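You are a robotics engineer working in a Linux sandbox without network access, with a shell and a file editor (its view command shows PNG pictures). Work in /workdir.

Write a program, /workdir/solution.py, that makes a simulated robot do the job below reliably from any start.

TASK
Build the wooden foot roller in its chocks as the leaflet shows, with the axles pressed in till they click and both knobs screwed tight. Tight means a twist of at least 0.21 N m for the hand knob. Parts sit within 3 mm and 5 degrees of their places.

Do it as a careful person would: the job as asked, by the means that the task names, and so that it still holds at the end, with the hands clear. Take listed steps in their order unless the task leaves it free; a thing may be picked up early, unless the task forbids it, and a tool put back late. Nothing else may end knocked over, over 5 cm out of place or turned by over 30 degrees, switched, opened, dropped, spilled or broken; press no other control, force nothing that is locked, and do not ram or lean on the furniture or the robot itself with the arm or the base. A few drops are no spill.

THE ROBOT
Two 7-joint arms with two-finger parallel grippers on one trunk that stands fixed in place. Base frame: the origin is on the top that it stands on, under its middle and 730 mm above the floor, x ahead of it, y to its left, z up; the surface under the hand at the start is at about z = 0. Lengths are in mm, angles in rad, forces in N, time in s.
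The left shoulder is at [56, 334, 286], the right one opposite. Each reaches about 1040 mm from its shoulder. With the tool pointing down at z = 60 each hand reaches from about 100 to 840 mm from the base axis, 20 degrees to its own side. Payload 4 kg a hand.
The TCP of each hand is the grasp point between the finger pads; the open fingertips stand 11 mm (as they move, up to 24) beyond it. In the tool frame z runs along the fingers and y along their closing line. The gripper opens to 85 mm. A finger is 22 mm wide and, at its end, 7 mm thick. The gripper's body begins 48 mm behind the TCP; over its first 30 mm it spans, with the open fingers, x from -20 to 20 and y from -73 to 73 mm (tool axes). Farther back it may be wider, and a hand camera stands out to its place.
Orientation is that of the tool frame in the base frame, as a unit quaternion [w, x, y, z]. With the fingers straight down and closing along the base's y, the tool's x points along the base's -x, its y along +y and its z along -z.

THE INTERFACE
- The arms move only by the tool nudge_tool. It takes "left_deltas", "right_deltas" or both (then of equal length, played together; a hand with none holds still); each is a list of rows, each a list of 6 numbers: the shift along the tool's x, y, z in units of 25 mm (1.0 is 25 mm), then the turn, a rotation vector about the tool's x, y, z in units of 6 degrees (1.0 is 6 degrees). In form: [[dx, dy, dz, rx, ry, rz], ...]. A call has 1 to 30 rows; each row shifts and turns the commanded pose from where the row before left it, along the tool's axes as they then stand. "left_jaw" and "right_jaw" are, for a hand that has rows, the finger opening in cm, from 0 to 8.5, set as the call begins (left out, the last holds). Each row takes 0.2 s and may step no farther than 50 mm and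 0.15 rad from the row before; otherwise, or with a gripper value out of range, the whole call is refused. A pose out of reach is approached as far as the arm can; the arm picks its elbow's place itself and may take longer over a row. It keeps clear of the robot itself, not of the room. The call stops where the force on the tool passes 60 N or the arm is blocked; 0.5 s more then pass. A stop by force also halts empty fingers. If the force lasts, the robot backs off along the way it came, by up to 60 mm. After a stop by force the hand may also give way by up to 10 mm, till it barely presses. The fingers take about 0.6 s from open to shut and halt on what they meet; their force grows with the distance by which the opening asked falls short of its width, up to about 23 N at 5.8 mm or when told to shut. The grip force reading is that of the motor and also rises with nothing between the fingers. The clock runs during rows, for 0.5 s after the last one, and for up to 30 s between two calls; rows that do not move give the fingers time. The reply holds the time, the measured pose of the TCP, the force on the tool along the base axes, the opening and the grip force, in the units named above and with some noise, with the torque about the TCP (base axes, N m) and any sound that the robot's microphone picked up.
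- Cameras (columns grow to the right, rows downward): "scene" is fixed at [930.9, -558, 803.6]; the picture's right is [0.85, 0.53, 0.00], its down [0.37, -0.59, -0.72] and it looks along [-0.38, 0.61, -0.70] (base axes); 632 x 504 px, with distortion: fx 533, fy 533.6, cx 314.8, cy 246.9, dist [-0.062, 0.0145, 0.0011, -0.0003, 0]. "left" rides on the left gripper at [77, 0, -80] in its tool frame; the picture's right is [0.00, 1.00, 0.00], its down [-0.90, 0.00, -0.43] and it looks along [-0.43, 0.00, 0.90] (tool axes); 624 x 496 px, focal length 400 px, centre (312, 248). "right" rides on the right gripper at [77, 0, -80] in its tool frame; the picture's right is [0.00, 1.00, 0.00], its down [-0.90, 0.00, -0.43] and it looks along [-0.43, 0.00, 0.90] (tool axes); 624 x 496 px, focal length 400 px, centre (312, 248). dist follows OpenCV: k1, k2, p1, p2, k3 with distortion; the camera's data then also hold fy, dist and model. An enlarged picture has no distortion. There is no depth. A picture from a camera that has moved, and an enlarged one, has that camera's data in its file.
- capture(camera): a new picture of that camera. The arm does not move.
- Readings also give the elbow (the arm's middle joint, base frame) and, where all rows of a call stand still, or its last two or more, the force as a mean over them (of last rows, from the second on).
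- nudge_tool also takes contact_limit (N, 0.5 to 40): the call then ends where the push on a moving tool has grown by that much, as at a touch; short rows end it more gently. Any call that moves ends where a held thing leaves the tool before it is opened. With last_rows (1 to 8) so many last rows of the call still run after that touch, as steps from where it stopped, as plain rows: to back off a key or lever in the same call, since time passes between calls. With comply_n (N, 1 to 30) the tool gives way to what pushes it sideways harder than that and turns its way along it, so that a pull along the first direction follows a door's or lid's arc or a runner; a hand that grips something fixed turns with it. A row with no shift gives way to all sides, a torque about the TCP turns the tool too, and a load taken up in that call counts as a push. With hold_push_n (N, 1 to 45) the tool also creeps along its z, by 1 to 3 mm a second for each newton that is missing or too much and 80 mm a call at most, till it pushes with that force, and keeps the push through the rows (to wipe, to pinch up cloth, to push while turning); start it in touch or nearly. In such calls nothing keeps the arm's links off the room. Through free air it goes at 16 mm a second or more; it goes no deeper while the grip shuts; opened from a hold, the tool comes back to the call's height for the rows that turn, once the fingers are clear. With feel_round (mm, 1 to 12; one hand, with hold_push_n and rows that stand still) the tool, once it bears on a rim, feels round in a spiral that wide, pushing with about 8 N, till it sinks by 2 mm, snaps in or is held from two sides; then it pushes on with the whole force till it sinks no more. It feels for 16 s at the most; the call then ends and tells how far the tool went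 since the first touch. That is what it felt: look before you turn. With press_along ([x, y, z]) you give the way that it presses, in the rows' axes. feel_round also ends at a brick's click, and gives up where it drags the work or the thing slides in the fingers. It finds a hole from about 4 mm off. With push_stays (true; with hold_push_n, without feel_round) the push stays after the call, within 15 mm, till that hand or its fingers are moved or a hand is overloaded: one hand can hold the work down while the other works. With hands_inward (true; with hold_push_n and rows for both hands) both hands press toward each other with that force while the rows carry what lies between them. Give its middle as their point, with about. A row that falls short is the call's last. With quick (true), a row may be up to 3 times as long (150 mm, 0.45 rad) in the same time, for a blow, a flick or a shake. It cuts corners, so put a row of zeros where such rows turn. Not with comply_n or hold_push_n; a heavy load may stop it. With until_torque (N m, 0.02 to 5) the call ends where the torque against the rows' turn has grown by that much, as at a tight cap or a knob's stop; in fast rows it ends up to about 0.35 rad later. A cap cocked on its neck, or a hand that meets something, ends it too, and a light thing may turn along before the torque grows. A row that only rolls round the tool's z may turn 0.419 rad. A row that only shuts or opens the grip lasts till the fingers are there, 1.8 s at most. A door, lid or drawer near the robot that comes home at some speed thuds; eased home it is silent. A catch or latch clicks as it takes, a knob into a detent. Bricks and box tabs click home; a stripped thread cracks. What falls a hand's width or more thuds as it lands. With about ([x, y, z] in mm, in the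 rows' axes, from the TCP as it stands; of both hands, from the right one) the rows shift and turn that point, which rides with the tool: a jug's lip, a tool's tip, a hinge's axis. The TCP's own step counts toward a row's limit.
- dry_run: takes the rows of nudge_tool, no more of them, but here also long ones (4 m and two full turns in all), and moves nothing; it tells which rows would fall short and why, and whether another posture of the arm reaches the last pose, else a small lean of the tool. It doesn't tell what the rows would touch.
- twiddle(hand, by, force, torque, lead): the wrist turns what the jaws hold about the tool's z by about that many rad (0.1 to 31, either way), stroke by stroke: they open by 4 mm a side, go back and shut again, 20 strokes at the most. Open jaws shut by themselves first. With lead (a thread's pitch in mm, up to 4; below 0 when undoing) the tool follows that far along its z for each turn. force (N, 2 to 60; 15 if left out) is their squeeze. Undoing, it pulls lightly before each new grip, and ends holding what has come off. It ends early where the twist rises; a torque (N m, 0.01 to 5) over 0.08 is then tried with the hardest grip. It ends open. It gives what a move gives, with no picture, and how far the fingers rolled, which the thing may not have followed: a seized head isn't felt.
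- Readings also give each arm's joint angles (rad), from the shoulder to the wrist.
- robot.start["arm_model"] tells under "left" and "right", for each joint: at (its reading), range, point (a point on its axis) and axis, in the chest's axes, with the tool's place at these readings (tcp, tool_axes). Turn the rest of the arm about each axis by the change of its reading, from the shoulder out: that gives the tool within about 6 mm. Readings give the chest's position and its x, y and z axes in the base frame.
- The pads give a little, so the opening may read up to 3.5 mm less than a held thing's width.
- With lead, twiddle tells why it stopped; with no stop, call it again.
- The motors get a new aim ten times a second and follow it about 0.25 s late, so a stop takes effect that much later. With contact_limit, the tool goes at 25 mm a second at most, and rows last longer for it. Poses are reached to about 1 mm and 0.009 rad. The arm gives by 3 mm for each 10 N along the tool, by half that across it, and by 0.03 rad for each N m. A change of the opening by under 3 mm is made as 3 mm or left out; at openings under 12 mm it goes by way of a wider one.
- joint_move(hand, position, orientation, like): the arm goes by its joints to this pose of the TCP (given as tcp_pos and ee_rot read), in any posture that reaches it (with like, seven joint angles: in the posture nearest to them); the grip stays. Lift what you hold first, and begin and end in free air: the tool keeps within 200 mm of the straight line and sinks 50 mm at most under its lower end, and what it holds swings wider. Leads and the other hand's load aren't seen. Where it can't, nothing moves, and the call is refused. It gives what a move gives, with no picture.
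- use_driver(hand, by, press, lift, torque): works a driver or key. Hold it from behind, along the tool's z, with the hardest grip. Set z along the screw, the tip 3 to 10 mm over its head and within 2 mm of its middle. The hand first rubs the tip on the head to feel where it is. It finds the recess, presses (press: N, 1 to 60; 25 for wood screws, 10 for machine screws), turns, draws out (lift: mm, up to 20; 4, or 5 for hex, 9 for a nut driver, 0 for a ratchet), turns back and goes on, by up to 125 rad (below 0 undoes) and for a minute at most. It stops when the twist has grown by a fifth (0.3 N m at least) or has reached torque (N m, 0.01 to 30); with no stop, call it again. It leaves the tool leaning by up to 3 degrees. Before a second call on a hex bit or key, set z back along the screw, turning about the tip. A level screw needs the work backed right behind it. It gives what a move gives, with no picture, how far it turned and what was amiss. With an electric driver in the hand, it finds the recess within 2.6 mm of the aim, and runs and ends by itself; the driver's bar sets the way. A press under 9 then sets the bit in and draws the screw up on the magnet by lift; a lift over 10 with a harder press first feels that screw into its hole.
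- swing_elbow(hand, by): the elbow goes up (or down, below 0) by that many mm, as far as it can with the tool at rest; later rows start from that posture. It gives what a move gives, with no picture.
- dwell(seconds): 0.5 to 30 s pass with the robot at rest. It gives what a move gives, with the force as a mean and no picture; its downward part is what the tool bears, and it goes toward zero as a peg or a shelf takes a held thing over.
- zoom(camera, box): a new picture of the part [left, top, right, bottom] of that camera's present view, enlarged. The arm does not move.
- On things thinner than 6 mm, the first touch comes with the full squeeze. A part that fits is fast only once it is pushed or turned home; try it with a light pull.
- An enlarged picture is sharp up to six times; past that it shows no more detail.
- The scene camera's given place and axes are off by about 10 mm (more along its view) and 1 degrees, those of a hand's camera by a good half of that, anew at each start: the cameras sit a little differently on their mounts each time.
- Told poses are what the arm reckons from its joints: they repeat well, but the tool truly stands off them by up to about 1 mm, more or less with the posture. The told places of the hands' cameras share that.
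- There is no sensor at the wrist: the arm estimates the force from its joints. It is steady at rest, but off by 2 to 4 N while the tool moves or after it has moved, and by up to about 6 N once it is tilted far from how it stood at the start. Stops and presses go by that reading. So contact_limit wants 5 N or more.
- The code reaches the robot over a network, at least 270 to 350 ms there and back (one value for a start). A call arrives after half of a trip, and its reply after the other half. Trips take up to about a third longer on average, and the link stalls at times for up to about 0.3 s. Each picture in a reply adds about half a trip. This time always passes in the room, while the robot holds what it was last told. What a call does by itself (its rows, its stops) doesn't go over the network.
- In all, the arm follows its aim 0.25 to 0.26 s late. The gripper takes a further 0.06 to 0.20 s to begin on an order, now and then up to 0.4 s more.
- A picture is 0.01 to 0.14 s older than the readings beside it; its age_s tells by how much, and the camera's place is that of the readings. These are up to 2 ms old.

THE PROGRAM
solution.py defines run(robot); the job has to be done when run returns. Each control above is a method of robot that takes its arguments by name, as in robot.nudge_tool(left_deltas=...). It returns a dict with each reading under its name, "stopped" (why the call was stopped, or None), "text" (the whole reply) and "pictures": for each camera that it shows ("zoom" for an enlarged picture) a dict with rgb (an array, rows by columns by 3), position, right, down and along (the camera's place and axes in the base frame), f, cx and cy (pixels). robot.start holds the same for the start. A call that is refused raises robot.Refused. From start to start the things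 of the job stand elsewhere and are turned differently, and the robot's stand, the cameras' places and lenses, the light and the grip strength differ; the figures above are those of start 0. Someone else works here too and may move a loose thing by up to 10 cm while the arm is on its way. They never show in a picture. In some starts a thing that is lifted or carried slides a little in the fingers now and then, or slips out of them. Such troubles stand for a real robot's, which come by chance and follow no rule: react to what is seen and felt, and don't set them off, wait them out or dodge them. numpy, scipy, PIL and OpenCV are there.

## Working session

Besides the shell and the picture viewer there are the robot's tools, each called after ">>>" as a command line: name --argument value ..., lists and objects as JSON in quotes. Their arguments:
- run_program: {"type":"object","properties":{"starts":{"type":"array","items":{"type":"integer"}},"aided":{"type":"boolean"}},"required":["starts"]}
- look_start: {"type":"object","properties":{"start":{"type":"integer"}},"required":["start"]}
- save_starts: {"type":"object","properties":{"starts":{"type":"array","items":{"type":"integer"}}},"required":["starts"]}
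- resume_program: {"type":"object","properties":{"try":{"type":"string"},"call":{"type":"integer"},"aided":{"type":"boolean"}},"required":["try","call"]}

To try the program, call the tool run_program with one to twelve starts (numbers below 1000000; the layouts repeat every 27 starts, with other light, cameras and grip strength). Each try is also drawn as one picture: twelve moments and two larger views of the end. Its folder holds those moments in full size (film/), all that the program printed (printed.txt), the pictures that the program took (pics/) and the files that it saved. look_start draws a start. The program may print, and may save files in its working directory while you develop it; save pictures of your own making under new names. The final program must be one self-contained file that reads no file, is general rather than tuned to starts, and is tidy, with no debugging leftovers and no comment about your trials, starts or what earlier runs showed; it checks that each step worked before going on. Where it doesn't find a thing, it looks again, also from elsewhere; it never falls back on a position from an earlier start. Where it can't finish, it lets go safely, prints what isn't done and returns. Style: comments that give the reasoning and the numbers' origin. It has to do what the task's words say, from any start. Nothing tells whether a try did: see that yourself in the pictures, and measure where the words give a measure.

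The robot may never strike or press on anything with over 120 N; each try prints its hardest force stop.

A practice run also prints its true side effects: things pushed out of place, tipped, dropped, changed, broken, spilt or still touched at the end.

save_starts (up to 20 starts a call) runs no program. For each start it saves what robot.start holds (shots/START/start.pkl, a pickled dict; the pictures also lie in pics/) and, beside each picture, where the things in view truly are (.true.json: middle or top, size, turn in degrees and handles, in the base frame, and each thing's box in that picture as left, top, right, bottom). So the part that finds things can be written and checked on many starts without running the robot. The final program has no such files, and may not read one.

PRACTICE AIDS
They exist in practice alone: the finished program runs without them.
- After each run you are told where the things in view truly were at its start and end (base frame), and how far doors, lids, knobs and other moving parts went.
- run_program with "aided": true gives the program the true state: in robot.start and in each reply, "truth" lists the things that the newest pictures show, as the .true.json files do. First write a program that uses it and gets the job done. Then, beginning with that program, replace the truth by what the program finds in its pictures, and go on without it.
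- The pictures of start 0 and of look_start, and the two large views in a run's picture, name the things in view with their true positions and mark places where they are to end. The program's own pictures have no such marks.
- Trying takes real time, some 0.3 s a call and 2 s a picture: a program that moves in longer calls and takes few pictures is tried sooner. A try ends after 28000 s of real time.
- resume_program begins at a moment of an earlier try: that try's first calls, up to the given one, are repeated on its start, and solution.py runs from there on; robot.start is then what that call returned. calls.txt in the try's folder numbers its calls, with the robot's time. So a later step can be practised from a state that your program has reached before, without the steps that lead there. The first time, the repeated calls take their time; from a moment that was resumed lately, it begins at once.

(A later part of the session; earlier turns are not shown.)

```bash
cd /workdir && cat src/00_head.py src/10_view.py src/20_parts.py
```

```text
"""Builds the wooden foot roller as its leaflet shows.

Lengths are in mm and angles in degrees, in the robot's base frame, unless a name or a comment says otherwise.
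"""
import collections
import functools
import itertools

import cv2
import numpy as np
from scipy import ndimage
from scipy.optimize import least_squares
from scipy.spatial.transform import Rotation

# ---------------------------------------------------------------------------
# The kit. Its sizes are measured from pictures; where things stand is found anew each time.
# ---------------------------------------------------------------------------

MAT_TOP = 12.0
MAT_SIZE = (856.0, 316.0)          # the chocks are screwed to the middle of the mat's board
CHOCKS_SIZE = (312.0, 74.0)
CHOCKS_TOP = 22.0
RAIL_SIZE = (284.0, 46.0)
RAIL_THICKNESS = 16.0
RAIL_TOP = MAT_TOP + RAIL_THICKNESS
PITCH = 40.0
AXLE_PLACES = (-80.0, -40.0, 0.0, 40.0, 80.0)
ROD_PLACE = 122.0
TOP_PLACES = (-ROD_PLACE,) + AXLE_PLACES + (ROD_PLACE,)
BASE_HOLE_RADIUS = 4.0
TOP_HOLE_RADIUS = 4.55
BORE_RADIUS = 4.3
ROD_TOP = 152.0
AXLE_TOP = 136.0                   # the same in the stand and, pressed home, in the rail
STAND_SIZE = (220.0, 37.0)
STAND_TOP = 36.0
STAND_HOLE_RADIUS = 4.4
STAND_PLACES = (-90.0, -45.0, 0.0, 45.0, 90.0)

# The round parts, each with its radius and its length.
SIZES = {"ribbed": (16.0, 46.0), "studded": (16.0, 46.0), "waisted": (16.0, 46.0), "spacer": (10.0, 94.0),
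         "knob": (16.0, 24.0), "axle": (4.0, 120.0)}
ONE_WAY_UP = ("knob", "axle")      # a knob's top is domed, an axle's tapered; the others fit either way
RIB_PITCH = 46.0 / 6

# The leaflet's steps 2 to 7. A slot is a kind of part, its place along the base rail and the height of its underside.
Slot = collections.namedtuple("Slot", "kind place bottom")
LOWER_ROLLERS = ("ribbed", "studded", "waisted", "studded", "ribbed")
UPPER_ROLLERS = ("studded", "ribbed", "waisted", "ribbed", "studded")
SPACER_TOP = RAIL_TOP + SIZES["spacer"][1]
STEPS = {
    "axles": [Slot("axle", place, AXLE_TOP - SIZES["axle"][1]) for place in AXLE_PLACES],
    "lower rollers": [Slot(kind, place, RAIL_TOP) for kind, place in zip(LOWER_ROLLERS, AXLE_PLACES)],
    "upper rollers": [Slot(kind, place, RAIL_TOP + SIZES[kind][1]) for kind, place in zip(UPPER_ROLLERS, AXLE_PLACES)],
    "spacers": [Slot("spacer", place, RAIL_TOP) for place in (-ROD_PLACE, ROD_PLACE)],
    "top rail": [Slot("rail", 0.0, SPACER_TOP)],
    "knobs": [Slot("knob", place, SPACER_TOP + RAIL_THICKNESS) for place in (-ROD_PLACE, ROD_PLACE)],
}
KNOB_CUP = 6.7                     # how far a rod goes into a knob before their threads meet
THREAD_PITCH = 1.25                # M8

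UP = np.array([0.0, 0.0, 1.0])
GREEN = 0.17   # log(green / red) is 0.2 to 0.45 on the mat, about 0 on the knobs and under 0 on all else

# ---------------------------------------------------------------------------
# The hand, in its tool frame
# ---------------------------------------------------------------------------

CAMERA_POS = np.array([77.0, 0.0, -79.4])
CAMERA_AXES = Rotation.from_euler("zy", [90, -25.48], degrees=True).as_matrix()   # right, down, along
PALM = 48.0                        # how far behind the TCP the body begins
WRIST = 310.0                      # how far behind the TCP the wrist bends
GRIP_DEPTH = 16.0                  # how far beyond the TCP the pads take a part: 8 mm short of their ends
SLIDE = 8.0                        # how far a part may slide down in the fingers and still be held


def fingertip(gap):
    """How far the fingertips stand beyond the TCP: they swing on 57 mm links, from 11 mm when wide open."""
    return float(np.sqrt(57.15 ** 2 - (gap / 2 - 5.1) ** 2) - 32.2)


def finger_hulls(gap):
    """The corners of the fingers and their links, as four convex pieces."""
    g, tip = gap / 2, fingertip(gap)
    knuckle = 60 + 0.155 * gap
    finger = [(11, g, tip), (11, g + 7, tip), (11, g + 15, tip - 36), (11, g, tip - 38)]
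    links = [(13, g, tip - 38), (13, g + 15, tip - 36), (14, g + 32, tip - 42), (16, knuckle, -78), (20, 8, -78),
             (20, g - 2, tip - 46)]
    return [np.array([(sx * x, sy * y, z) for x, y, z in piece for sx in (-1, 1)], float)
            for piece in (finger, links) for sy in (-1, 1)]


# ---------------------------------------------------------------------------
# Pictures
# ---------------------------------------------------------------------------

def unit(degrees):
    """The level unit vector(s) at this bearing."""
    a = np.radians(degrees)
    return np.stack([np.cos(a), np.sin(a), np.zeros_like(a)], -1)


def bearing(v):
    return float(np.degrees(np.arctan2(v[1], v[0])))


def level(v):
    """The level length of a vector."""
    return float(np.hypot(v[0], v[1]))


def at_height(p, z):
    return np.array([p[0], p[1], z], float)


def wrap(degrees, period=360.0):
    return (degrees + period / 2) % period - period / 2


def nearest_rotation(m):
    u, _, vt = np.linalg.svd(m)
    return u @ vt


class View:
    """One picture of a hand's camera, with the camera's corrected place."""

    def __init__(self, picture, gap, fix=np.zeros(6)):
        self.rgb = np.asarray(picture["rgb"], np.float32)
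        self.red = np.ascontiguousarray(self.rgb[..., 0])   # wood, paint and stain all reflect red best
        soft = cv2.GaussianBlur(self.rgb, (0, 0), 0.8) + 6.0
        self.green = np.log(soft[..., 1] / soft[..., 0])
        mat = soft[..., 1][self.green > GREEN]
        self.light = float(np.median(mat)) if mat.size > 2000 else 105.0   # the mat's green, as a yardstick for brightness
        self.told_rot = nearest_rotation(np.array([picture[k] for k in ("right", "down", "along")], float).T)
        self.told_pos = np.array(picture["position"], float)
        self.f = float(picture["f"])
        self.centre = np.array([picture["cx"], picture["cy"]], float)
        # The camera's axes are told ten times finer than the tool's quaternion, so the tool's come from them.
        self.tool_rot = self.told_rot @ CAMERA_AXES.T
        self.tool_pos = self.told_pos - self.tool_rot @ CAMERA_POS
        self.gap = gap
        self.correct(fix)

    def correct(self, fix):
        """Applies the mount's error: a shift (mm) and a rotation vector (rad) in the camera's axes."""
        self.pos = self.told_pos + self.told_rot @ fix[:3]
        self.rot = self.told_rot @ Rotation.from_rotvec(fix[3:]).as_matrix()
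        self._open = None

    def pixel(self, points):
        q = (np.asarray(points, float) - self.pos) @ self.rot
        return q[..., :2] / np.maximum(q[..., 2:], 1.0) * self.f + self.centre

    def ray(self, pixels):
        q = (np.asarray(pixels, float) - self.centre) / self.f
        return np.concatenate([q, np.ones_like(q[..., :1])], -1) @ self.rot.T

    def drop(self, point, z):
        """Where the line of sight through a point meets the height z."""
        d = np.asarray(point, float) - self.pos
        return self.pos + d * (z - self.pos[2]) / d[..., 2:]

    def sample(self, points, image):
        uv = self.pixel(points).astype(np.float32)
        grid = uv.reshape(-1, uv.shape[-2], 2) if uv.ndim > 1 else uv.reshape(1, 1, 2)
        out = cv2.remap(image, grid, None, cv2.INTER_LINEAR, borderMode=cv2.BORDER_CONSTANT)
        return out.reshape(uv.shape[:-1] + image.shape[2:])

    def sees(self, points):
        """Whether points fall in the picture and clear of the hand's own fingers."""
        if self._open is None:
            mask = np.ones(self.red.shape, np.uint8)
            for corners in finger_hulls(self.gap):
                uv = self.pixel(self.tool_pos + corners @ self.tool_rot.T)
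                cv2.fillConvexPoly(mask, cv2.convexHull(np.clip(uv, -1e4, 1e4).astype(np.int32)), 0)
            self._open = cv2.erode(mask, np.ones((7, 7), np.uint8)).astype(np.float32)
        return self.sample(points, self._open) > 0.99

    def mm_per_pixel(self, point):
        return float(np.linalg.norm(point - self.pos)) / self.f

    def plan(self, z, step=1.0, reach=480.0):
        """The points of a level grid at the height z that covers what the picture shows near the camera."""
        h, w = self.red.shape
        rays = self.ray([[0, 0], [w, 0], [w, h], [0, h]])
        rays[:, 2] = np.minimum(rays[:, 2], -0.05)
        xy = (rays * (z - self.pos[2]) / rays[:, 2:])[:, :2].clip(-reach, reach) + self.pos[:2]
        x, y = np.meshgrid(*(np.arange(a, b + step, step) for a, b in zip(xy.min(0), xy.max(0))), indexing="ij")
        return np.dstack([x, y, np.full_like(x, z)])


def patch(centre, half, step=1.0):
    """The points of a level square grid round a point."""
    x, y = np.meshgrid(*[np.arange(-half, half + step, step)] * 2, indexing="ij")
    return np.dstack([x, y, 0 * x]) + centre


def peaks(score, least, apart):
    """The indices of a map's local maxima over a threshold, best first."""
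    top = (score >= least) & (score >= ndimage.maximum_filter(score, apart))
    return sorted(zip(*np.nonzero(top)), key=lambda ij: -score[ij])


def dark_spots(view, grid, least=0.25):
    """The points of a 1 mm grid where something the size of a bore is darker than all round it, darkest first."""
    shade = np.log(view.sample(grid, view.red) + 8.0)
    inside = cv2.GaussianBlur(shade, (0, 0), 1.6)
    outside = cv2.GaussianBlur(shade, (0, 0), 1.2)
    ring = np.stack([np.roll(outside, np.rint(7 * u[:2]).astype(int), (0, 1)) for u in unit(np.arange(0, 360, 30))])
    # The second darkest of twelve places on the ring counts, so that a rod may cross it.
    score = (np.partition(ring, 1, axis=0)[1] - inside) * view.sees(grid)
    return [grid[ij] for ij in peaks(score, least, 7)]


def fit_circle(view, centre, radius, slack=2.0, sign=1, gamma=1.0):
    """Fits a level circle to the edge round a dark spot (a bright one with sign -1).

    Gives its middle, its radius and the share of the rim that lies on it within half a pixel or 0.3 mm.
    """
    spokes = unit(np.arange(0, 360, 7.5))
    middle = np.array(centre, float)
    pixel = view.mm_per_pixel(middle)
    tolerance = max(0.3, 0.5 * pixel)
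    fitted = radius
    for reach in (slack, 0.6 * slack, 0.4 * slack):
        steps = np.arange(max(radius - reach - 1, 0.2), radius + reach + 1, 0.05)
        profile = view.sample(middle + spokes[:, None] * steps[:, None], view.red) ** gamma
        slope = sign * ndimage.gaussian_filter1d(profile, 12 * pixel + 2, axis=1, order=1, mode="nearest")
        slope[:, np.abs(steps - radius) > reach + 0.3] = -np.inf
        edge = steps[slope.argmax(1)]
        terms = np.c_[spokes[:, :2], np.ones(len(spokes))]
        weight = np.ones(len(spokes))
        for _ in range(8):
            fit = np.linalg.lstsq(terms * weight[:, None], edge * weight, rcond=None)[0]
            miss = edge - terms @ fit
            weight = 1 / (1 + (miss / tolerance) ** 2)
        middle[:2] += fit[:2]
        fitted = fit[2]
    return middle, float(fitted), float(np.mean(np.abs(miss) < tolerance))


# ---------------------------------------------------------------------------
# The rails, by their holes
# ---------------------------------------------------------------------------

class Rail:
    """The place of a rail or of the axles' stand: the middle of its top face and the bearing of its length."""

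    def __init__(self, middle, angle):
        self.middle = np.array(middle, float)
        self.angle = 90 + wrap(angle - 90, 180)   # a rail is the same both ways round; its length points left

    def point(self, along, ahead=0.0, z=None):
        p = self.middle + along * unit(self.angle) + ahead * unit(self.angle - 90)
        return p if z is None else at_height(p, z)

    def local(self, points):
        """Gives (along, ahead) of points."""
        d = np.asarray(points) - self.middle
        return d @ unit(self.angle), d @ unit(self.angle - 90)

    def covers(self, points, size, margin=0.0):
        along, ahead = self.local(points)
        return (np.abs(along) < size[0] / 2 + margin) & (np.abs(ahead) < size[1] / 2 + margin)

    def corners(self, size, low, high):
        return np.array([self.point(s * size[0] / 2, t * size[1] / 2, z) for s in (-1, 1) for t in (-1, 1) for z in (low, high)])

    @staticmethod
    def through(places, points):
        """The rail whose holes at these places along it lie nearest to the points."""
        slope, middle = np.polyfit(places, np.array(points), 1)
        way = unit(bearing(slope))
        return Rail(np.mean(points, 0) - np.mean(places) * way, bearing(slope))


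def measure_hole(view, guess, radius, slack=2.0):
    """The middle of a hole of this radius in wood near the guess, or None."""
    if not view.sees(guess + (radius + 2) * unit(np.arange(0, 360, 45))).all():
        return None
    middle, fitted, share = fit_circle(view, guess, radius, slack)
    ring = view.sample(middle + (radius + 2) * unit(np.arange(0, 360, 30)), view.red)
    core = view.sample(middle + 0.4 * radius * unit(np.arange(0, 360, 60)), view.red)
    good = share > 0.85 and abs(fitted - radius) < 0.8 and core.mean() < 0.6 * np.median(ring)
    return middle if good else None


def hole_rows(view, z, radius):
    """Rows of holes 40 mm apart at the height z, each as a list of (whole pitches from its first, middle)."""
    holes = [measure_hole(view, spot, radius) for spot in dark_spots(view, view.plan(z))]
    holes = np.array([h for h in holes if h is not None]).reshape(-1, 3)
    rows = {}
    for a, b in itertools.combinations(holes, 2):
        if abs(level(b - a) - PITCH) > 1.6:
            continue
        way = (b - a) / level(b - a)
        along, aside = (holes - a) @ way, np.cross(holes - a, way)[:, 2]
        count = np.rint(along / level(b - a))
        # The allowance grows with the distance, and takes in the outer holes' 2 mm wider pitch.
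        on = (np.abs(aside) < 1 + 0.02 * np.abs(along)) & (np.abs(along - count * level(b - a)) < 2.5 + 0.02 * np.abs(along))
        members = np.nonzero(on & (np.abs(count) < 7))[0]
        members = members[np.argsort(count[members])]
        rows[frozenset(members)] = [(int(count[i] - count[members[0]]), holes[i]) for i in members]
    return sorted(rows.values(), key=len, reverse=True)


def find_base_rail(view):
    """The rail in the chocks: just five holes in a row, and the chocks' wood beside all its four corners."""
    for row in hole_rows(view, RAIL_TOP, BASE_HOLE_RADIUS):
        if [n for n, _ in row] == [0, 1, 2, 3, 4]:
            rail = Rail.through(AXLE_PLACES, [p for _, p in row])
            corners = np.array([rail.point(s, t, 22) for s in (-137, 137) for t in (-29, 29)])
            if view.sees(corners).all() and (view.sample(corners, view.green) < GREEN / 2).all():
                return rail
    return None


def find_top_rail(view, z=RAIL_TOP):
    """The loose rail: seven holes in a row, of which the outer ones and three more must show."""
    for row in hole_rows(view, z, TOP_HOLE_RADIUS):
        if len(row) >= 5 and row[-1][0] == 6:
< truncated lines 323-498 >
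...3 * green) & (red < 1.75 * green) & (blue > 0.62 * green) & (red < 1.05 * view.light)
    elif kind == "knob":
        like = (red < 1.1 * green) & (red > 0.85 * green) & (green < 1.5 * view.light)
    elif kind == "axle":
        like = (red < 1.13 * green) & (red > 0.88 * green) & (blue > 0.89 * green) & (blue > 0.9 * view.light)
    else:   # bare wood is told only from the mat; before the table or a bar it counts as a half
        on_mat = ground.base.covers(view.drop(grid, MAT_TOP), MAT_SIZE, -6) & ~painted(view, ground.bars, grid)
        like = (red > 0.95 * green) & (red < 1.6 * green) & (blue > 0.45 * green) & (red > 0.8 * view.light)
        like = like * np.where(on_mat, 1.0, 0.5)
    return (like * view.sees(grid)).astype(np.float32)


def black_spots(view, ground):
    """The knobs, as points at half their height: blots of their size that are dark, and neither green nor brown."""
    grid = view.plan(MAT_TOP + SIZES["knob"][1] / 2, 2.0)
    black = likeness(view, ground, grid, "knob") > 0
    reach = ndimage.distance_transform_edt(ndimage.binary_closing(black)) * 2.0
    found = []
    for ij in peaks(cv2.GaussianBlur(reach, (0, 0), 2), 8.0, 13):
        round_it = grid[ij] + max(30, 1.5 * reach[ij]) * unit(np.arange(0, 360, 15))
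        still_black = ndimage.map_coordinates(black, ((round_it - grid[0, 0])[:, :2] / 2).T, order=0)
        if reach[ij] < 27 and still_black.mean() < 0.2 and view.sees(round_it).mean() > 0.7:
            found.append(("knob", grid[ij]))
    return found


def agreed_parts(views, ground, sightings, tolerance):
    """Upright parts that two views or more show at the same place, from (view, kind, point on the line of sight).

    The point is a part's top, or a knob's middle; its height follows from what the part stands on.
    """
    parts, sightings = [], list(sightings)
    while sightings:
        best = [], None, None
        for (view, kind, point), floor in itertools.product(sightings, ground.levels):
            length = SIZES[kind][1]
            z = floor + (length / 2 if kind == "knob" else length)
            place = view.drop(point, z)
            if ground.height(place) == floor:
                near = [s for s in sightings if SIZES[s[1]] == SIZES[kind] and level(s[0].drop(s[2], z) - place) < tolerance]
                if len(near) > len(best[0]):
                    best = near, z, floor + length / 2
        near, z, half = best
        if len(near) < 2:
            break
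        sightings = [s for s in sightings if not any(s is used for used in near)]
        kinds, place = [kind for _, kind, _ in near], np.median([v.drop(p, z) for v, _, p in near], 0)
        # A real part shows in every view that looks steeply down on it; a lying roller's end fools only a few.
        steep = sum(v.sees(place + 9 * unit(np.arange(0, 360, 45))).all() and level(v.pos - place) < 0.75 * (v.pos[2] - z)
                    for v in views)
        if len(near) >= min(0.75 * steep, 5) and all(level(place - part.middle) > 20 for part in parts):
            parts.append(Part(max(kinds, key=kinds.count), at_height(place, half)))
    return parts


def upright_parts(views, ground):
    """The loose rollers and spacers that stand, and the knobs however they rest; not what sits on an axle or a rod."""
    parts = (agreed_parts(views, ground, [(v, *found) for v in views for found in bores(v)], 3.5)
             + agreed_parts(views, ground, [(v, *found) for v in views for found in black_spots(v, ground)], 7.0))
    return [part for part in parts if ground.is_near(part.middle)
            and all(level(part.middle - ground.base.point(place)) > 10 for place in TOP_PLACES)]


def fit_outline(views, corners, middle, reach=6.0):
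    """Shifts and turns a convex thing on the mat, given by its corners, till its outline lies where the green ends.

    Gives the shift, the turn about `middle`, and the share of the outline in view that fits within 1 mm.
    """
    shift, turn, share = np.zeros(3), 0.0, 0.0
    top = corners[:, 2].max()
    for slack in (reach, reach, 3.0, 2.0, 1.5):
        placed = Rotation.from_euler("z", turn, degrees=True).apply(corners - middle) + middle + shift
        terms, misses, in_view = [], [], 0
        for view in views:
            hull = cv2.convexHull(view.drop(placed, top)[:, :2].astype(np.float32))[:, 0].astype(float)
            sides = np.roll(hull, -1, 0) - hull
            run = np.r_[0, np.cumsum(np.linalg.norm(sides, axis=1))]
            at = np.arange(0.5, run[-1], 1.5)
            side = np.searchsorted(run, at) - 1
            way = sides[side] / np.diff(run)[side, None]
            points = np.c_[hull[side] + way * (at - run[side])[:, None], np.full(len(at), top)]
            outward = np.c_[way[:, 1], -way[:, 0], np.zeros(len(at))]
            steps = np.arange(-slack - 2, slack + 2.01, 0.1)
            line = points[:, None] + outward[:, None] * steps[:, None]
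            profile, seen = view.sample(line, view.green), view.sees(line[:, [0, -1]]).all(1)
            slope = ndimage.gaussian_filter1d(np.clip(profile, -0.1, 0.3), 6, axis=1, order=1, mode="nearest")
            good = seen & (profile[:, 0] < GREEN) & (profile[:, -1] > GREEN)
            lever = np.cross(points - middle - shift, outward)[:, 2]
            terms.append(np.c_[outward[:, :2], np.radians(lever)][good])
            misses.append(steps[slope.argmax(1)][good])
            in_view += seen.sum()
        terms, misses = np.concatenate(terms), np.concatenate(misses)
        if len(misses) < 12:
            return shift, turn, 0.0
        # The fourth unknown lets the whole outline swell, as blur makes it; the last rows keep unseen ways at rest.
        terms = np.r_[np.c_[terms, np.ones(len(terms))], np.diag([0.3, 0.3, 0.3, 2.0])]
        misses, weight = np.r_[misses, np.zeros(4)], np.ones(len(terms))
        for _ in range(10):
            fit = np.linalg.lstsq(terms * weight[:, None], misses * weight, rcond=None)[0]
            weight[:-4] = 1 / np.sqrt(1 + ((misses - terms @ fit)[:-4] / 0.5) ** 2)
        shift[:2] += fit[:2]
        turn += fit[2]
        share = np.sum(np.abs(misses - terms @ fit)[:-4] < 1.0) / in_view
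    return shift, turn, float(share)


def bar_kernel(length, width, angle, step):
    """A level rectangle as weights that sum to one, on a grid of this step."""
    half = int(np.hypot(length, width) / 2 / step) + 1
    x, y = np.mgrid[-half:half + 1, -half:half + 1] * step
    along, across = x * unit(angle)[0] + y * unit(angle)[1], y * unit(angle)[0] - x * unit(angle)[1]
    weights = np.clip((length / 2 - np.abs(along)) / step + 0.5, 0, 1) * np.clip((width / 2 - np.abs(across)) / step + 0.5, 0, 1)
    return (weights / weights.sum()).astype(np.float32), along


def bar_mean(image, length, width, angle, step):
    return cv2.filter2D(image.astype(np.float32), -1, bar_kernel(length, width, angle, step)[0], borderType=cv2.BORDER_CONSTANT)


def mat_grid(base, z, step, margin=0.0):
    """A level grid over the mat, square to the base frame."""
    corners = base.corners(MAT_SIZE, z, z)
    x, y = np.meshgrid(*(np.arange(a - margin, b + margin, step) for a, b in zip(corners.min(0)[:2], corners.max(0)[:2])),
                       indexing="ij")
    return np.dstack([x, y, np.full_like(x, z)])


def wood_map(views, grid):
    """The share of the views that show bright wood at each point of a grid."""
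    seen = np.array([v.sees(grid) for v in views])
    wood = np.array([(v.sample(grid, v.green) < GREEN / 2) & (v.sample(grid, v.red) > 1.1 * v.light) for v in views])
    return (wood & seen).sum(0) / np.maximum(seen.sum(0), 1)


def find_bar(views, base, size, top, others):
    """The wooden bar of this size on the mat, away from the chocks and from other bars (each a place and a size)."""
    step = 3.0
    grid = mat_grid(base, top, step)
    wood = wood_map(views, grid) * base.covers(grid, MAT_SIZE, -3)
    for place, extent in [(base, CHOCKS_SIZE)] + others:
        wood[place.covers(grid, extent)] = 0
    best = 0.0, None
    for angle in np.arange(0, 180, 3.0):
        inside, wider = (bar_mean(wood, size[0] + extra, size[1] + extra, angle, step) for extra in (0, 30))
        score = inside - 0.5 * (wider * (size[0] + 30) * (size[1] + 30) / (size[0] * size[1]) - inside)
        ij = np.unravel_index(score.argmax(), score.shape)
        if score[ij] > best[0]:
            best = score[ij], Rail(grid[ij], angle)
    return refine_bar(views, best[1], size) if best[0] > 0.6 else None


def refine_bar(views, bar, size):
    """The bar's place from its outline, or None if it isn't where it was thought to be."""
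    shift, turn, share = fit_outline(views, bar.corners(size, MAT_TOP, bar.middle[2]), bar.middle)
    return Rail(bar.middle + shift, bar.angle + turn) if share > 0.45 else None


def sight_upright(view, part):
    """An upright roller or spacer as a close picture shows it, within 12 mm of where it is thought to be; else None."""
    for spot in dark_spots(view, patch(part.top, 22)):
        bore, radius, share = fit_circle(view, spot, BORE_RADIUS)
        if level(bore - part.top) < 12 and share > 0.75 and abs(radius - BORE_RADIUS) < 0.8:
            return Part(part.kind, at_height(bore, part.middle[2]))
    return None


def ribs(shade, angle, step):
    """How purely (0 to 1) and how strongly a lying ribbed roller's outline holds stripes that end at its sides."""
    window, along = bar_kernel(SIZES["ribbed"][1], 26, angle, step)
    ripple = shade - bar_mean(shade, RIB_PITCH, step, angle, step)
    tone = sum(cv2.filter2D(ripple, -1, (window * wave(2 * np.pi * along / RIB_PITCH)).astype(np.float32)) ** 2
               for wave in (np.cos, np.sin))
    beside = np.minimum(*(ndimage.shift(tone, s * 32 / step * unit(angle + 90)[:2], order=1) for s in (-1, 1)))
    return np.sqrt(2 * np.maximum(tone - beside, 0) / (cv2.filter2D(ripple ** 2, -1, window) + 0.015 ** 2)), np.sqrt(tone)


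def lying_spots(view, ground, kind, blocks, near=None):
    """Parts of this kind that lie on their side, as (score, part), best first, leaving out what the blocks cover.

    Without `near` the whole picture is searched coarsely, else 30 mm round that point finely.
    """
    radius, length = SIZES[kind]
    width = 5.0 if kind == "axle" else 2 * radius   # an axle's flanks mirror what it lies on
    if near is None:
        step, turn = 1.5, min(10, 500 / length)
        grid = view.plan(MAT_TOP + radius, step, 250)
    else:
        step, turn = 1.0, min(3, 150 / length)
        grid = patch(near, length / 2 + 60)
    seen = view.sees(grid)
    free = seen & ~painted(view, blocks, grid)
    like = likeness(view, ground, grid, kind) * free
    shade = np.log(view.sample(grid, view.red) + 8)
    maybe = np.maximum(like, ~seen)
    angles, scores, tones = np.arange(0, 180, turn), [], []
    for angle in angles:
        inside = bar_mean(like, length, width, angle, step)
        share = width * length / ((width + 14) * (length + 14))
        scores.append(inside - (bar_mean(maybe, length + 14, width + 14, angle, step) - share * inside) / (1 - share))
        if kind == "axle":   # the pale edge of a sheet runs on beyond the ends
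            scores[-1] -= 3 * bar_mean(maybe, 1.4 * length, width, angle, step) - 3 * inside / 1.4
        if kind == "ribbed":
            tones.append(np.multiply(ribs(shade, angle, step), bar_mean(free, length, width, angle, step) > 0.8))
    if kind == "ribbed":   # before wood only its ribs show it, strongest over its middle; the bars' edges mimic them
        purity, strength = np.moveaxis(tones, 1, 0)
        strongest = ndimage.maximum_filter(strength.max(0), int(40 / step)) + 1e-6
        scores = np.maximum(scores, purity * strength / strongest - 0.15 * painted(view, ground.bars, grid))
    best, best_angle = np.max(scores, 0), angles[np.argmax(scores, 0)]
    found = []
    for ij in peaks(best, 0.5, int(30 / step)):
        middle = view.drop(grid[ij], ground.height(grid[ij]) + radius)
        if ground.is_near(middle) and (near is None or level(middle - near) < 30):
            found.append((float(best[ij]), Part(kind, middle, unit(best_angle[ij]))))
    return found


def lying_parts(views, ground, kind, blocks, count):
    """Up to so many lying parts of this kind: those on which most views agree best."""
    spots = [spot for view in views for spot in lying_spots(view, ground, kind, blocks)]

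    def support(part):
        return sum(score - 0.45 for score, other in spots
                   if level(other.middle - part.middle) < 14 and abs(other.axis @ part.axis) > 0.9)

    parts = []
    for _, part in sorted(spots, key=lambda spot: -spot[0] - support(spot[1])):
        if support(part) > 0.15 and all(Block.of(other).beside(part.middle) > 0.8 * part.radius for other in parts):
            parts.append(part)
    return parts[:count]


def pointed(view, ground, part):
    """A lying axle or knob with its axis turned to its top: its outline ends abruptly at the other, flat end."""
    along, across = np.mgrid[-8:8.1:0.25, -part.radius - 3:part.radius + 3.1:0.25]
    ends = []
    for way in (part.axis, -part.axis):
        grid = part.middle + (along[..., None] - part.length / 2) * way + across[..., None] * np.cross(UP, way)
        rise = ndimage.gaussian_filter1d(likeness(view, ground, grid, part.kind).sum(1), 3, order=1, mode="nearest")
        ends.append((rise.max(), along[rise.argmax(), 0], way))
    _, shift, way = max(ends, key=lambda end: end[0])
    return Part(part.kind, part.middle + shift * way, way)


def sight_lying(view, ground, part, blocks):
    """A lying part as a picture from straight above shows it, as (score, part); else (0, None)."""
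    spots = lying_spots(view, ground, part.kind, blocks, part.middle)
    if not spots:
        return 0.0, None
    score, seen = spots[0]
    if part.kind in ONE_WAY_UP:
        return score, pointed(view, ground, seen)
    return score, Part(part.kind, seen.middle, seen.axis * np.copysign(1, seen.axis @ part.axis))


def sight_knob(view, ground, part):
    """A knob from straight above: a rectangle if it lies, else a disc, with a black middle if it is upside down."""
    step, floor = 0.5, ground.height(part.middle)
    grid = patch(at_height(part.middle, floor + part.length - 3), 50, step)   # at the height of its dome's rim
    spokes = np.hypot(*np.mgrid[-46:47, -46:47]) * step
    disc, ring = spokes < 15.5, (spokes >= 15.5) & (spokes < 22.5)
    score = cv2.filter2D(likeness(view, ground, grid, "knob"), -1, (disc / disc.sum() - ring / ring.sum()).astype(np.float32))
    ij = np.unravel_index(score.argmax(), score.shape)
    as_lying, lying = sight_lying(view, ground, part, [])
    if score[ij] < max(as_lying, 0.6):
        return lying
    core, face = (np.median(view.sample(grid[ij] + r * unit(np.arange(0, 360, 30)), view.red)) for r in (2, 9))
    return Part("knob", at_height(grid[ij], floor + part.length / 2), UP if core > 0.6 * face else -UP)
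```

```bash
cd /workdir && sed -n 225,272p src/10_view.py; sed -n 1,135p src/20_parts.py
```

```text
def find_top_rail(view, z=RAIL_TOP):
    """The loose rail: seven holes in a row, of which the outer ones and three more must show."""
    for row in hole_rows(view, z, TOP_HOLE_RADIUS):
        if len(row) >= 5 and row[-1][0] == 6:
            return Rail.through([TOP_PLACES[n] for n, _ in row], [p for _, p in row])
    return None


def holes_near(view, rail, places, radius):
    """A rail's holes that show within half a pitch of where they are expected, by their places along it."""
    found = {}
    for place in places:
        for spot in dark_spots(view, patch(rail.point(place), 27)):
            middle = measure_hole(view, spot, radius) if level(spot - rail.point(place)) < 19 else None
            if middle is not None:
                found[place] = middle
    return found


def adjust_camera(views, rail, fix):
    """Solves for the camera's mounting error and the base rail's place together (a bundle adjustment).

    Gives the error, the rail, how many views showed three holes or more, and the misfit in pixels.
    """
    sightings = []
    for view in views:
        view.correct(fix)
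        holes = holes_near(view, rail, AXLE_PLACES, BASE_HOLE_RADIUS)
        if len(holes) >= 3:
            sightings.append((view, list(holes), view.pixel(np.array(list(holes.values())))))
    if not sightings:
        return fix, rail, 0, np.inf

    def misfit(x):
        guess = Rail([x[6], x[7], RAIL_TOP], x[8])
        parts = [x[:3] / 25, x[3:6] / 0.045]   # a weak pull to the told mount: five times its stated error per pixel
        for view, places, pixels in sightings:
            view.correct(x[:6])
            parts.append((view.pixel(np.array([guess.point(s) for s in places])) - pixels).ravel())
        return np.concatenate(parts)

    x = least_squares(misfit, np.r_[fix, rail.middle[:2], rail.angle], loss="soft_l1", f_scale=0.4, x_scale="jac").x
    error = float(np.sqrt(np.mean(misfit(x)[6:] ** 2)))
    return x[:6], Rail([x[6], x[7], RAIL_TOP], x[8]), len(sightings), error




# ---------------------------------------------------------------------------
# The loose parts
# ---------------------------------------------------------------------------

class Part:
    """A round part: its kind, its middle and its axis, which points to the end that belongs on top."""

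    def __init__(self, kind, middle, axis=UP):
        self.kind, self.middle, self.axis = kind, np.array(middle, float), axis
        self.radius, self.length = SIZES[kind]

    @property
    def upright(self):
        return self.axis[2] > 0.5

    @property
    def lying(self):
        return abs(self.axis[2]) < 0.5

    @property
    def top(self):
        return self.middle + UP * (self.radius if self.lying else self.length / 2)

    def extent(self, way):
        """How far it reaches from its middle in this direction."""
        return abs(self.axis @ way) * self.length / 2 + np.linalg.norm(np.cross(self.axis, way)) * self.radius

    def spine(self):
        """Points along its axis, from end to end."""
        return self.middle + np.linspace(-0.5, 0.5, 13)[:, None] * self.length * self.axis


class Block:
    """Something solid: a level rectangle, widened all round by a radius and filled up to its top."""

    def __init__(self, place, size=(0.0, 0.0), radius=0.0):
        self.place, self.size, self.radius, self.top = place, size, radius, place.middle[2]

    @staticmethod
    def of(part):
        if part.lying:
            return Block(Rail(part.top, bearing(part.axis)), (part.length, 2 * part.radius))
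        return Block(Rail(part.top, 0), radius=part.radius)

    def beside(self, points):
        along, ahead = np.abs(self.place.local(points))
        return np.hypot(np.maximum(along - self.size[0] / 2, 0), np.maximum(ahead - self.size[1] / 2, 0)) - self.radius

    def distance(self, points):
        return np.hypot(np.maximum(self.beside(points), 0), np.maximum(points[..., 2] - self.top, 0))

    def corners(self):
        return self.place.corners(np.add(self.size, 2 * self.radius + 2), MAT_TOP, self.top)


class Ground:
    """What a loose part may rest on: the table, the mat round the base rail, and the flat-topped bars on it."""

    def __init__(self, base, bars):
        self.base, self.bars = base, bars
        self.levels = sorted({0.0, MAT_TOP} | {bar.top for bar in bars})

    def height(self, points, margin=0.0):
        mat = MAT_TOP * self.base.covers(points, MAT_SIZE, 5)
        return np.max([mat] + [bar.top * (bar.beside(points) <= margin) for bar in self.bars], 0)

    def is_near(self, point):
        """Whether a part may have got there from the mat. Farther off stand things that are none of the job's."""
        return self.base.covers(point, MAT_SIZE, 80)

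    def is_flat_under(self, part):
        """Whether a lying part lies level, and doesn't lean on an edge."""
        return np.ptp(self.height(part.spine(), part.radius / 4)) == 0

    def underside(self, part, along):
        """The height of a lying part's underside at a place along it: it bridges the pair of points that bear it highest."""
        heights, places = self.height(part.spine()), np.linspace(-0.5, 0.5, 13) * part.length
        slopes = [((heights[j] - heights[i]) / (places[j] - places[i]), i) for i in range(6) for j in range(7, 13)]
        slope, i = max(slopes, key=lambda line: heights[line[1]] - line[0] * places[line[1]])
        return max(heights[i] + slope * (along - places[i]), self.height(part.middle + along * part.axis))


def rim(view, bore):
    """The radius at which most spokes from a bore cross an edge, and how strong that edge is."""
    steps = np.arange(6.5, 21, 0.25)
    profile = np.log(view.sample(bore + unit(np.arange(0, 360, 10))[:, None] * steps[:, None], view.rgb) + 8)
    slope = 4 * np.linalg.norm(ndimage.gaussian_filter1d(profile, 2.5, axis=1, order=1, mode="nearest"), axis=2)
    strength = np.percentile(ndimage.maximum_filter1d(slope, 7, axis=1), 45, axis=0) * (steps >= 8.5)
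    return steps[strength.argmax()], strength.max()


def bores(view):
    """The tops of upright rollers and spacers, as (kind, a point on the line of sight).

    All are measured at the height of a roller's top, where a spacer's 10 mm rim looks like 11 to 13.
    A hole in a rail has no rim. The limits lie between the figures measured for each kind.
    """
    found = []
    for spot in dark_spots(view, view.plan(MAT_TOP + SIZES["ribbed"][1]), 0.3):
        bore, radius, share = fit_circle(view, spot, BORE_RADIUS)
        if share < 0.85 or not 3.5 < radius < 5.8 or not view.sees(bore + 9 * unit(np.arange(0, 360, 45))).all():
            continue
        red, green, blue = np.median(view.sample(bore + 7.8 * unit(np.arange(0, 360, 15)), view.rgb), 0) + 6
        edge, strength = rim(view, bore)
        if strength < 0.1 or not 10.4 < edge < 18.5 or green > 1.05 * red or blue < 0.5 * green:
            continue
        if np.log(red / green) + 0.5 * np.log(red / view.light) > 0.58 and red > 1.4 * green:
            kind = "waisted"
        elif green < 1.35 * view.light:
            kind = "studded"
        else:
            kind = "ribbed" if edge > 14.5 else "spacer"
        found.append((kind, bore))
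    return found


def painted(view, blocks, grid):
    """Which points of a grid the picture shows covered by these blocks."""
    mask = np.zeros(view.red.shape, np.uint8)
    for corners in (block.corners() for block in blocks):
        if ((corners - view.pos) @ view.rot[:, 2]).min() > 20:
            cv2.fillConvexPoly(mask, cv2.convexHull(np.clip(view.pixel(corners), -1e4, 1e4).astype(np.int32)), 255)
    return view.sample(grid, mask) > 127


def likeness(view, ground, grid, kind):
    """How like this kind's colour each point of a grid is, from 0 to 1. The limits lie between measured colours."""
    red, green, blue = np.moveaxis(cv2.GaussianBlur(view.sample(grid, view.rgb), (0, 0), 0.8) + 6, -1, 0)
    if kind == "waisted":
        like = (red > 1.6 * green) & (blue > 0.6 * green)
    elif kind == "studded":
        like = (red > 1.03 * green) & (red < 1.75 * green) & (blue > 0.62 * green) & (red < 1.05 * view.light)
    elif kind == "knob":
```

```bash
cd /workdir && cat src/30_arm.py src/40_room.py
```

```text
# ---------------------------------------------------------------------------
# The arms
# ---------------------------------------------------------------------------

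class Trouble(Exception):
    """The job can't go on; the message says why."""


class Setback(Exception):
    """A step went wrong in a way that a look round and a new try may mend."""


def tool_axes(yaw, tilt=0.0):
    """The tool's axes as columns. At yaw 0 the fingers close along y and the camera is on the robot's side.

    A tilt turns the tool about the fingers' closing line, the camera's side upward.
    """
    return Rotation.from_euler("ZY", [yaw, 180 + tilt], degrees=True).as_matrix()


class Load:
    """What a hand holds, with its middle and its axis in the tool frame, and the tilt at which it is to be set down."""

    def __init__(self, kind, middle, axis, tilt=0):
        self.kind, self.axis, self.tilt = kind, axis, tilt
        self.middle = np.multiply(middle, [1, 0, 1])   # the fingers centre it between them

    def resting(self, spot, yaw):
        """Its middle, its axis and the TCP when it rests on this spot."""
        radius, length = SIZES.get(self.kind, (0, RAIL_THICKNESS))
        rot = tool_axes(yaw, self.tilt)
        axis = rot @ self.axis
        middle = spot + UP * (abs(axis[2]) * length / 2 + level(axis) * radius)
        return middle, axis, middle - rot @ self.middle

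    @property
    def hang(self):
        """How far it reaches under the TCP."""
        return self.resting(np.zeros(3), 0)[2][2]


class Arm:
    """One arm with its hand and camera. It keeps track of the commanded pose, as rows are steps from it."""

    REACH = 728.0   # from shoulder to wrist, just short of the 735 mm of the straight arm

    def __init__(self, robot, hand):
        self.robot, self.hand = robot, hand
        self.side = 1 if hand == "left" else -1
        self.reply = robot.start
        self.fix = np.zeros(6)       # the camera's mounting error
        self.offset = np.zeros(3)    # from the TCP's reading to the TCP that goes with the camera's told place
        self.rail = None             # the base rail as this arm measures it
        self.load = None
        self.clicks = 0              # how many it has heard
        self.shoulder = np.array(robot.start["chest position"]) + robot.start["arm_model"][hand]["point"][1]
        self.adopt()

    def read(self, name):
        return np.array(self.reply[f"{self.hand}_{name}"], float)

    @property
    def pos(self):
        return self.read("tcp_pos") + self.offset

    @property
    def rot(self):
        return Rotation.from_quat(np.roll(self.read("ee_rot"), -1)).as_matrix()

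    @property
    def gap(self):
        return float(self.read("finger_gap"))

    def said(self, words):
        return words in self.reply["text"]

    def call(self, control, **arguments):
        self.reply = getattr(self.robot, control)(**arguments)
        self.clicks += self.said("snap") or self.said("click")

    def adopt(self, near_yaw=None):
        """Takes the measured pose for the commanded one, as after a stop or a control that moves by itself."""
        self.aim, self.aim_rot = self.pos, self.rot
        if near_yaw is None:   # the last joint is in the middle of its range at a yaw of about 150 to the arm's side
            near_yaw = self.side * (150 - np.degrees(self.read("joint angles")[6]))
        self.yaw = near_yaw + wrap(bearing(self.aim_rot[:, 1]) - 90 - near_yaw)
        self.tilt = float(np.degrees(np.arctan2(self.aim_rot[2, 0], -self.aim_rot[2, 2])))

    def wrist(self, pos, yaw, tilt):
        """The wrist's place for this pose, from the shoulder."""
        return pos - WRIST * tool_axes(yaw, tilt)[:, 2] - self.shoulder

    def reaches(self, pos, yaw=0.0, tilt=0.0):
        return 300 < np.linalg.norm(self.wrist(pos, yaw, tilt)) < self.REACH - 3

    def within_reach(self, pos, yaw, tilt):
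        """The place itself or, if it is too far, the nearest one at its height. High waypoints are drawn in so."""
        wrist = self.wrist(pos, yaw, tilt)
        beyond = level(wrist) - np.sqrt(self.REACH ** 2 - wrist[2] ** 2)
        return pos - max(beyond, 0.0) * at_height(wrist, 0) / level(wrist)

    def rows(self, poses):
        """The rows that lead from the commanded pose through these (place, yaw, tilt)."""
        rows, pos, rot = [], self.aim, self.aim_rot
        for place, yaw, tilt in poses:
            after = tool_axes(yaw, tilt)
            turn = Rotation.from_matrix(rot.T @ after).as_rotvec(degrees=True)
            rows.append(np.r_[rot.T @ (place - pos) / 25, turn / 6].tolist())
            pos, rot = place, after
        return rows

    def line(self, pos, yaw, tilt, step, turn):
        """Poses on the way from the commanded one to this one, at most `step` mm and `turn` degrees apart."""
        start, end = np.r_[self.aim, self.yaw, self.tilt], np.r_[pos, yaw, tilt]
        count = np.ceil(max(1, np.linalg.norm(pos - self.aim) / step, np.linalg.norm((end - start)[3:]) / turn))
        return [(self.within_reach(p[:3], p[3], p[4]), p[3], p[4]) for p in np.linspace(start, end, int(count) + 1)[1:]]

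    def can_take(self, pos, yaw, tilt):
        """Whether the joints allow this pose, coming down to it from above."""
        poses = self.line(at_height(pos, 230), yaw, tilt, 150, 40) + [(pos, yaw, tilt)]
        return "every row is in reach" in self.robot.dry_run(**{f"{self.hand}_deltas": self.rows(poses)})["text"]

    def move(self, pos=None, yaw=None, tilt=None, jaw=None, step=40.0, rest=0, loaded=False, **options):
        """Goes in a straight line, `step` mm a row, and rests for some rows. False if a contact limit ended it.

        A loaded arm gives way, so that its reading says nothing of the commanded pose.
        """
        pos = self.aim if pos is None else np.array(pos, float)
        yaw = self.yaw if yaw is None else yaw
        tilt = self.tilt if tilt is None else tilt
        length = np.linalg.norm(pos - self.aim)
        poses = self.line(pos, yaw, tilt, step, 7.5)   # a row may turn by 8.6 degrees
        rows = self.rows(poses) + [[0.0] * 6] * rest
        if jaw is not None:
            options[f"{self.hand}_jaw"] = jaw / 10
        for first in range(0, len(rows), 30):
            self.call("nudge_tool", **{f"{self.hand}_deltas": rows[first:first + 30]}, **options)
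            if self.reply["stopped"]:
                self.adopt((self.yaw + yaw) / 2)
                if self.said("left the tool"):
                    self.load = None
                    raise Setback(f"a part slipped out of the {self.hand} hand")
                if self.said("as much as was asked"):
                    return False
                raise Setback(f"the {self.hand} arm was stopped")
        self.aim, self.aim_rot, self.yaw, self.tilt = poses[-1][0], tool_axes(yaw, tilt), yaw, tilt
        if not loaded:
            self.learn(0.3 if length < 30 else 0.1)
        return True

    def learn(self, share):
        """Puts a share of the miss down to the commanded pose; the rest is chance (0.35 mm, 2 after a long move)."""
        miss, twist = self.pos - self.aim, Rotation.from_matrix(self.rot @ self.aim_rot.T).as_rotvec()
        if np.linalg.norm(miss) > 12 or np.linalg.norm(twist) > 0.1:
            self.adopt(self.yaw)
            raise Setback(f"the {self.hand} arm fell short of a pose")
        self.aim = self.aim + share * miss
        self.aim_rot = Rotation.from_rotvec(share * twist).as_matrix() @ self.aim_rot

    def rise(self, z, **options):
        self.move(at_height(self.aim, z), **options)

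    def travel_height(self, tilt=0.0):
        """The height at which the fingers, their load and, in a hand tilted its way, the camera pass 25 mm over the rods."""
        camera = -(tool_axes(0, tilt) @ [95, 0, -78])[2]
        return ROD_TOP + 25 + max(28, camera, self.load.hang if self.load else 0)

    def travel(self, pos, yaw, tilt=0.0, jaw=None):
        """Goes up, across and down to a pose."""
        safe = self.travel_height(min(tilt, self.tilt))
        if self.aim[2] < safe - 3:
            self.rise(safe)
        self.move(at_height(pos, max(safe, pos[2])), yaw, tilt, jaw, rest=int(safe <= pos[2]))
        if safe > pos[2]:
            self.move(pos, rest=1)

    def go_home(self):
        """Goes by its joints to a pose beside the table's middle, in a posture with the elbow up and the wrist free."""
        self.rise(max(self.aim[2], 400), loaded=True)
        turn = np.roll(Rotation.from_matrix(tool_axes(self.side * 90)).as_quat(), 1)
        self.call("joint_move", hand=self.hand, position=[380.0, self.side * 540.0, 400.0], orientation=turn.tolist(),
                  like=[-0.9, 0.3, -0.4, 1.5, 0.1, 1.4, 1.9])
        self.adopt(self.side * 90)

    def park(self):
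        """Makes way for the other arm."""
        place = np.array([380.0, self.side * 540.0, 340.0])
        if level(self.aim - place) > 10:
            self.travel(place, self.side * 90)

    def touches(self, pos, limit=7.0):
        """Goes to a place at 25 mm a second; True if it met something on the way. The force reading wanders by 4 N."""
        return not self.move(pos, step=5.0, contact_limit=limit)

    def feel_round(self):
        """Lets what the hand holds find its hole or its rod, under a light push."""
        self.call("nudge_tool", **{f"{self.hand}_deltas": [[0.0] * 6] * 3}, hold_push_n=8, feel_round=4)
        self.adopt(self.yaw)
        self.rise(self.aim[2] + 7, loaded=True)   # the push stays in the commanded pose, some 6 mm of it
        self.adopt(self.yaw)

    def set_jaw(self, gap):
        self.move(jaw=gap, rest=3, loaded=True)

    def descend(self, pos):
        """Comes straight down to a grip, feeling its way. A first stop may be the force reading's wander."""
        self.move(at_height(pos, self.aim[2]))
        if self.touches(pos) and self.touches(pos) and self.pos[2] > pos[2] + 3:
            raise Setback("the hand met something on its way down to a part")

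    def close_on(self, width):
        """Shuts the fingers and checks that something this wide is between them."""
        self.set_jaw(0)
        if not width - 5 < self.gap < width + 3:   # the pads give by up to 3.5 mm
            found = self.gap
            self.set_jaw(min(max(width, found) + 16, 85))
            raise Setback(f"the fingers shut to {found:.0f} mm where {width:.0f} were expected")

    def release(self, jaw):
        self.set_jaw(jaw)
        self.load = None

    def look(self):
        return View(self.robot.capture(camera=self.hand)["pictures"][self.hand], self.gap, self.fix)

    def calibrate(self):
        """Finds the base rail and, from its holes as seen from all round, the camera's mounting error."""
        for place in ([440, 0, 330], [440, -90, 360], [440, 90, 360], [400, 0, 400]):
            self.travel(np.array(place, float), self.side * 20, jaw=85)
            views = [self.look()]
            rail = find_base_rail(views[0])
            if rail is not None:
                break
        else:
            raise Trouble("the base rail is not to be seen")
        offsets = [views[0].tool_pos - self.pos]
        for along, ahead, z, yaw in ((0, -20, 215, 25), (-20, 0, 230, 70), (40, 0, 240, 110), (0, 10, 215, 160),
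                                     (40, 70, 270, 180)):
            self.travel(rail.point(self.side * along, ahead, z), self.side * yaw)
            views.append(self.look())
            offsets.append(views[-1].tool_pos - self.pos)
        for _ in range(2):   # the second round measures the holes with the corrected camera
            self.fix, rail, count, error = adjust_camera(views, rail, self.fix)
        if count < 4 or error > 0.6:
            raise Trouble("too few of the base rail's holes show to set the camera by them")
        self.rail, self.offset = rail, np.mean(offsets, 0)
        self.aim = self.aim + self.offset


# ---------------------------------------------------------------------------
# Room for the hand
# ---------------------------------------------------------------------------

@functools.lru_cache(maxsize=None)
def hand_balls(gap):
    """The hand's outside as balls (x, y, z, radius) in its tool frame, too close for an axle to pass between."""
    def slab(*spans):
        return list(itertools.product(*(np.linspace(a, b, int(np.ceil((b - a) / 7)) + 1) for a, b in spans)))

    points = slab((-20, 20), (-38, 38), (-PALM, -PALM))
    points += slab((-53, 65), (-16, 16), (-78, -78)) + list(40 * unit(np.arange(0, 360, 10)) - [0, 0, 80])   # the body
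    points += slab((65, 95), (-45, 45), (-78, -78)) + slab((95, 95), (-45, 45), (-110, -85))                 # the camera
    for corners in finger_hulls(gap):
        edges = corners.reshape(-1, 2, 3)
        for a, b in zip(edges, np.roll(edges, 1, 0)):
            for ends in np.linspace(a, b, int(np.linalg.norm(a[0] - b[0]) / 6) + 2):
                points += list(np.linspace(*ends, 5))
    wrist = [(0, 0, z, 46) for z in range(-125, -340, -20)]
    return np.r_[np.c_[points, np.zeros(len(points))], wrist]


def crowding(base, blocks, pos, yaw, tilt, jaw):
    """A cost for how near the hand comes to things in this pose, and so on its way down to it; infinite if too near.

    Behind the mat lie things that aren't surveyed (the leaflet stands there), so the hand had better stay over it.
    """
    balls = hand_balls(jaw)
    points, radii = pos + balls[:, :3] @ tool_axes(yaw, tilt).T, balls[:, 3]
    near = [block for block in blocks if block.beside(pos) < 125 + 4 * abs(tilt)]
    room = min([(points[:, 2] - radii)[balls[:, 2] < -45].min() - MAT_TOP]
               + [(block.distance(points) - radii).min() for block in near])
    behind = (radii - base.local(points)[1]).max() - MAT_SIZE[1] / 2
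    return np.inf if room < 3 or behind > 90 else 3 * max(15 - room, 0) + 0.3 * max(behind, 0)


class Grip:
    """A way for an arm to take a part: the tool's yaw and tilt, and how far along its axis from its middle.

    `turn` is how far the tool then tilts on before it sets the part down.
    """

    def __init__(self, arm, part, yaw, tilt, along, turn=0):
        self.arm, self.part, self.yaw, self.tilt, self.along, self.turn = arm, part, float(yaw), tilt, along, turn
        self.by_ends = part.lying and abs(part.axis @ unit(yaw)) < 0.5
        self.width = part.length if self.by_ends else 2 * part.radius
        # A lying part is measured less well than a bore, but an axle may lie where there is little room.
        self.jaw = self.width + (16 if not part.lying else 12 if part.kind == "axle" else 22)
        self.sink = 2.5 if part.lying and part.kind == "axle" else 0.0   # so thin a thing needs the fingertips right down
        self.cost = 0.0

    def place(self, ground):
        """The TCP's place, raised as far as the fingertips need to stay 3 mm off the ground; None if the pads then miss."""
        part, rot = self.part, tool_axes(self.yaw, self.tilt)
        handle = part.middle + self.along * part.axis
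        if part.lying:
            handle[2] = ground.underside(part, self.along) + part.radius
        pos = handle - GRIP_DEPTH * rot[:, 2]
        sweep = np.linspace(-1, 1, 9) * (self.jaw / 2 + 7)
        tips = pos + np.array([(x, y, fingertip(self.width)) for x in (-11, 11) for y in sweep]) @ rot.T
        lift = max(0.0, (ground.height(tips, 2) - tips[:, 2]).max() + 3.2)
        # The pads must come about to the equator of a lying round side, and 10 mm down an upright one or an end face.
        limit = handle[2] + (part.radius - 10 if self.by_ends else part.radius / 3 - 3.5) if part.lying else part.top[2] - 10
        return pos + lift * UP if tips[:, 2].min() + lift - self.sink <= limit else None


def yaws_at(arm, angle, period):
    """The yaws in the range of this arm's last joint that differ from an angle by whole periods."""
    return [yaw for yaw in angle + period * np.arange(-8, 9) if -15 < arm.side * yaw < 280]


def upright_grips(arm, part, tilts):
    """Grips on the top of an upright part. An axle is taken deep, just under the palm, which then presses it home."""
    depth = PALM + GRIP_DEPTH - 3 if part.kind == "axle" else 13
    return [Grip(arm, part, yaw, tilt, part.length / 2 - depth) for yaw in arm.side * np.arange(30, 271, 10) for tilt in tilts]


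def turning_grips(arm, part):
    """Leaning grips that turn a part by 90 degrees; the camera or the wrist must clear the mat before and after.

    A lying part is stood up so, and a knob that is upside down is laid on its side.
    """
    grips = []
    for tilt in (45, 55, -30):
        if not part.lying:
            yaws = arm.side * np.arange(30, 271, 20)
        else:   # the end that the hand leans to comes up
            yaws = yaws_at(arm, bearing(part.axis) + 180 * (tilt < 0), 360 if part.kind in ONE_WAY_UP else 180)
        # A knob is too short to be held by its middle: the corner of a leaning fingertip is 13.5 mm lower.
        along = 4.5 * (1 if part.lying else -1) if part.kind == "knob" else 0.0
        grips += [Grip(arm, part, yaw, tilt, along, -90 * np.sign(tilt)) for yaw in yaws]
    return grips


def pinches(arm, part, tilts):
    """Grips from above on a lying part: across it anywhere along its length, or by its end faces."""
    holds = [(0, along) for along in range(-50, 51, 10) if abs(along) <= part.length / 2 - 10] + [(90, 0)] * (part.length < 60)
    return [Grip(arm, part, yaw, tilt, along) for angle, along in holds for tilt in tilts
            for yaw in yaws_at(arm, bearing(part.axis) + angle, 180)]
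```

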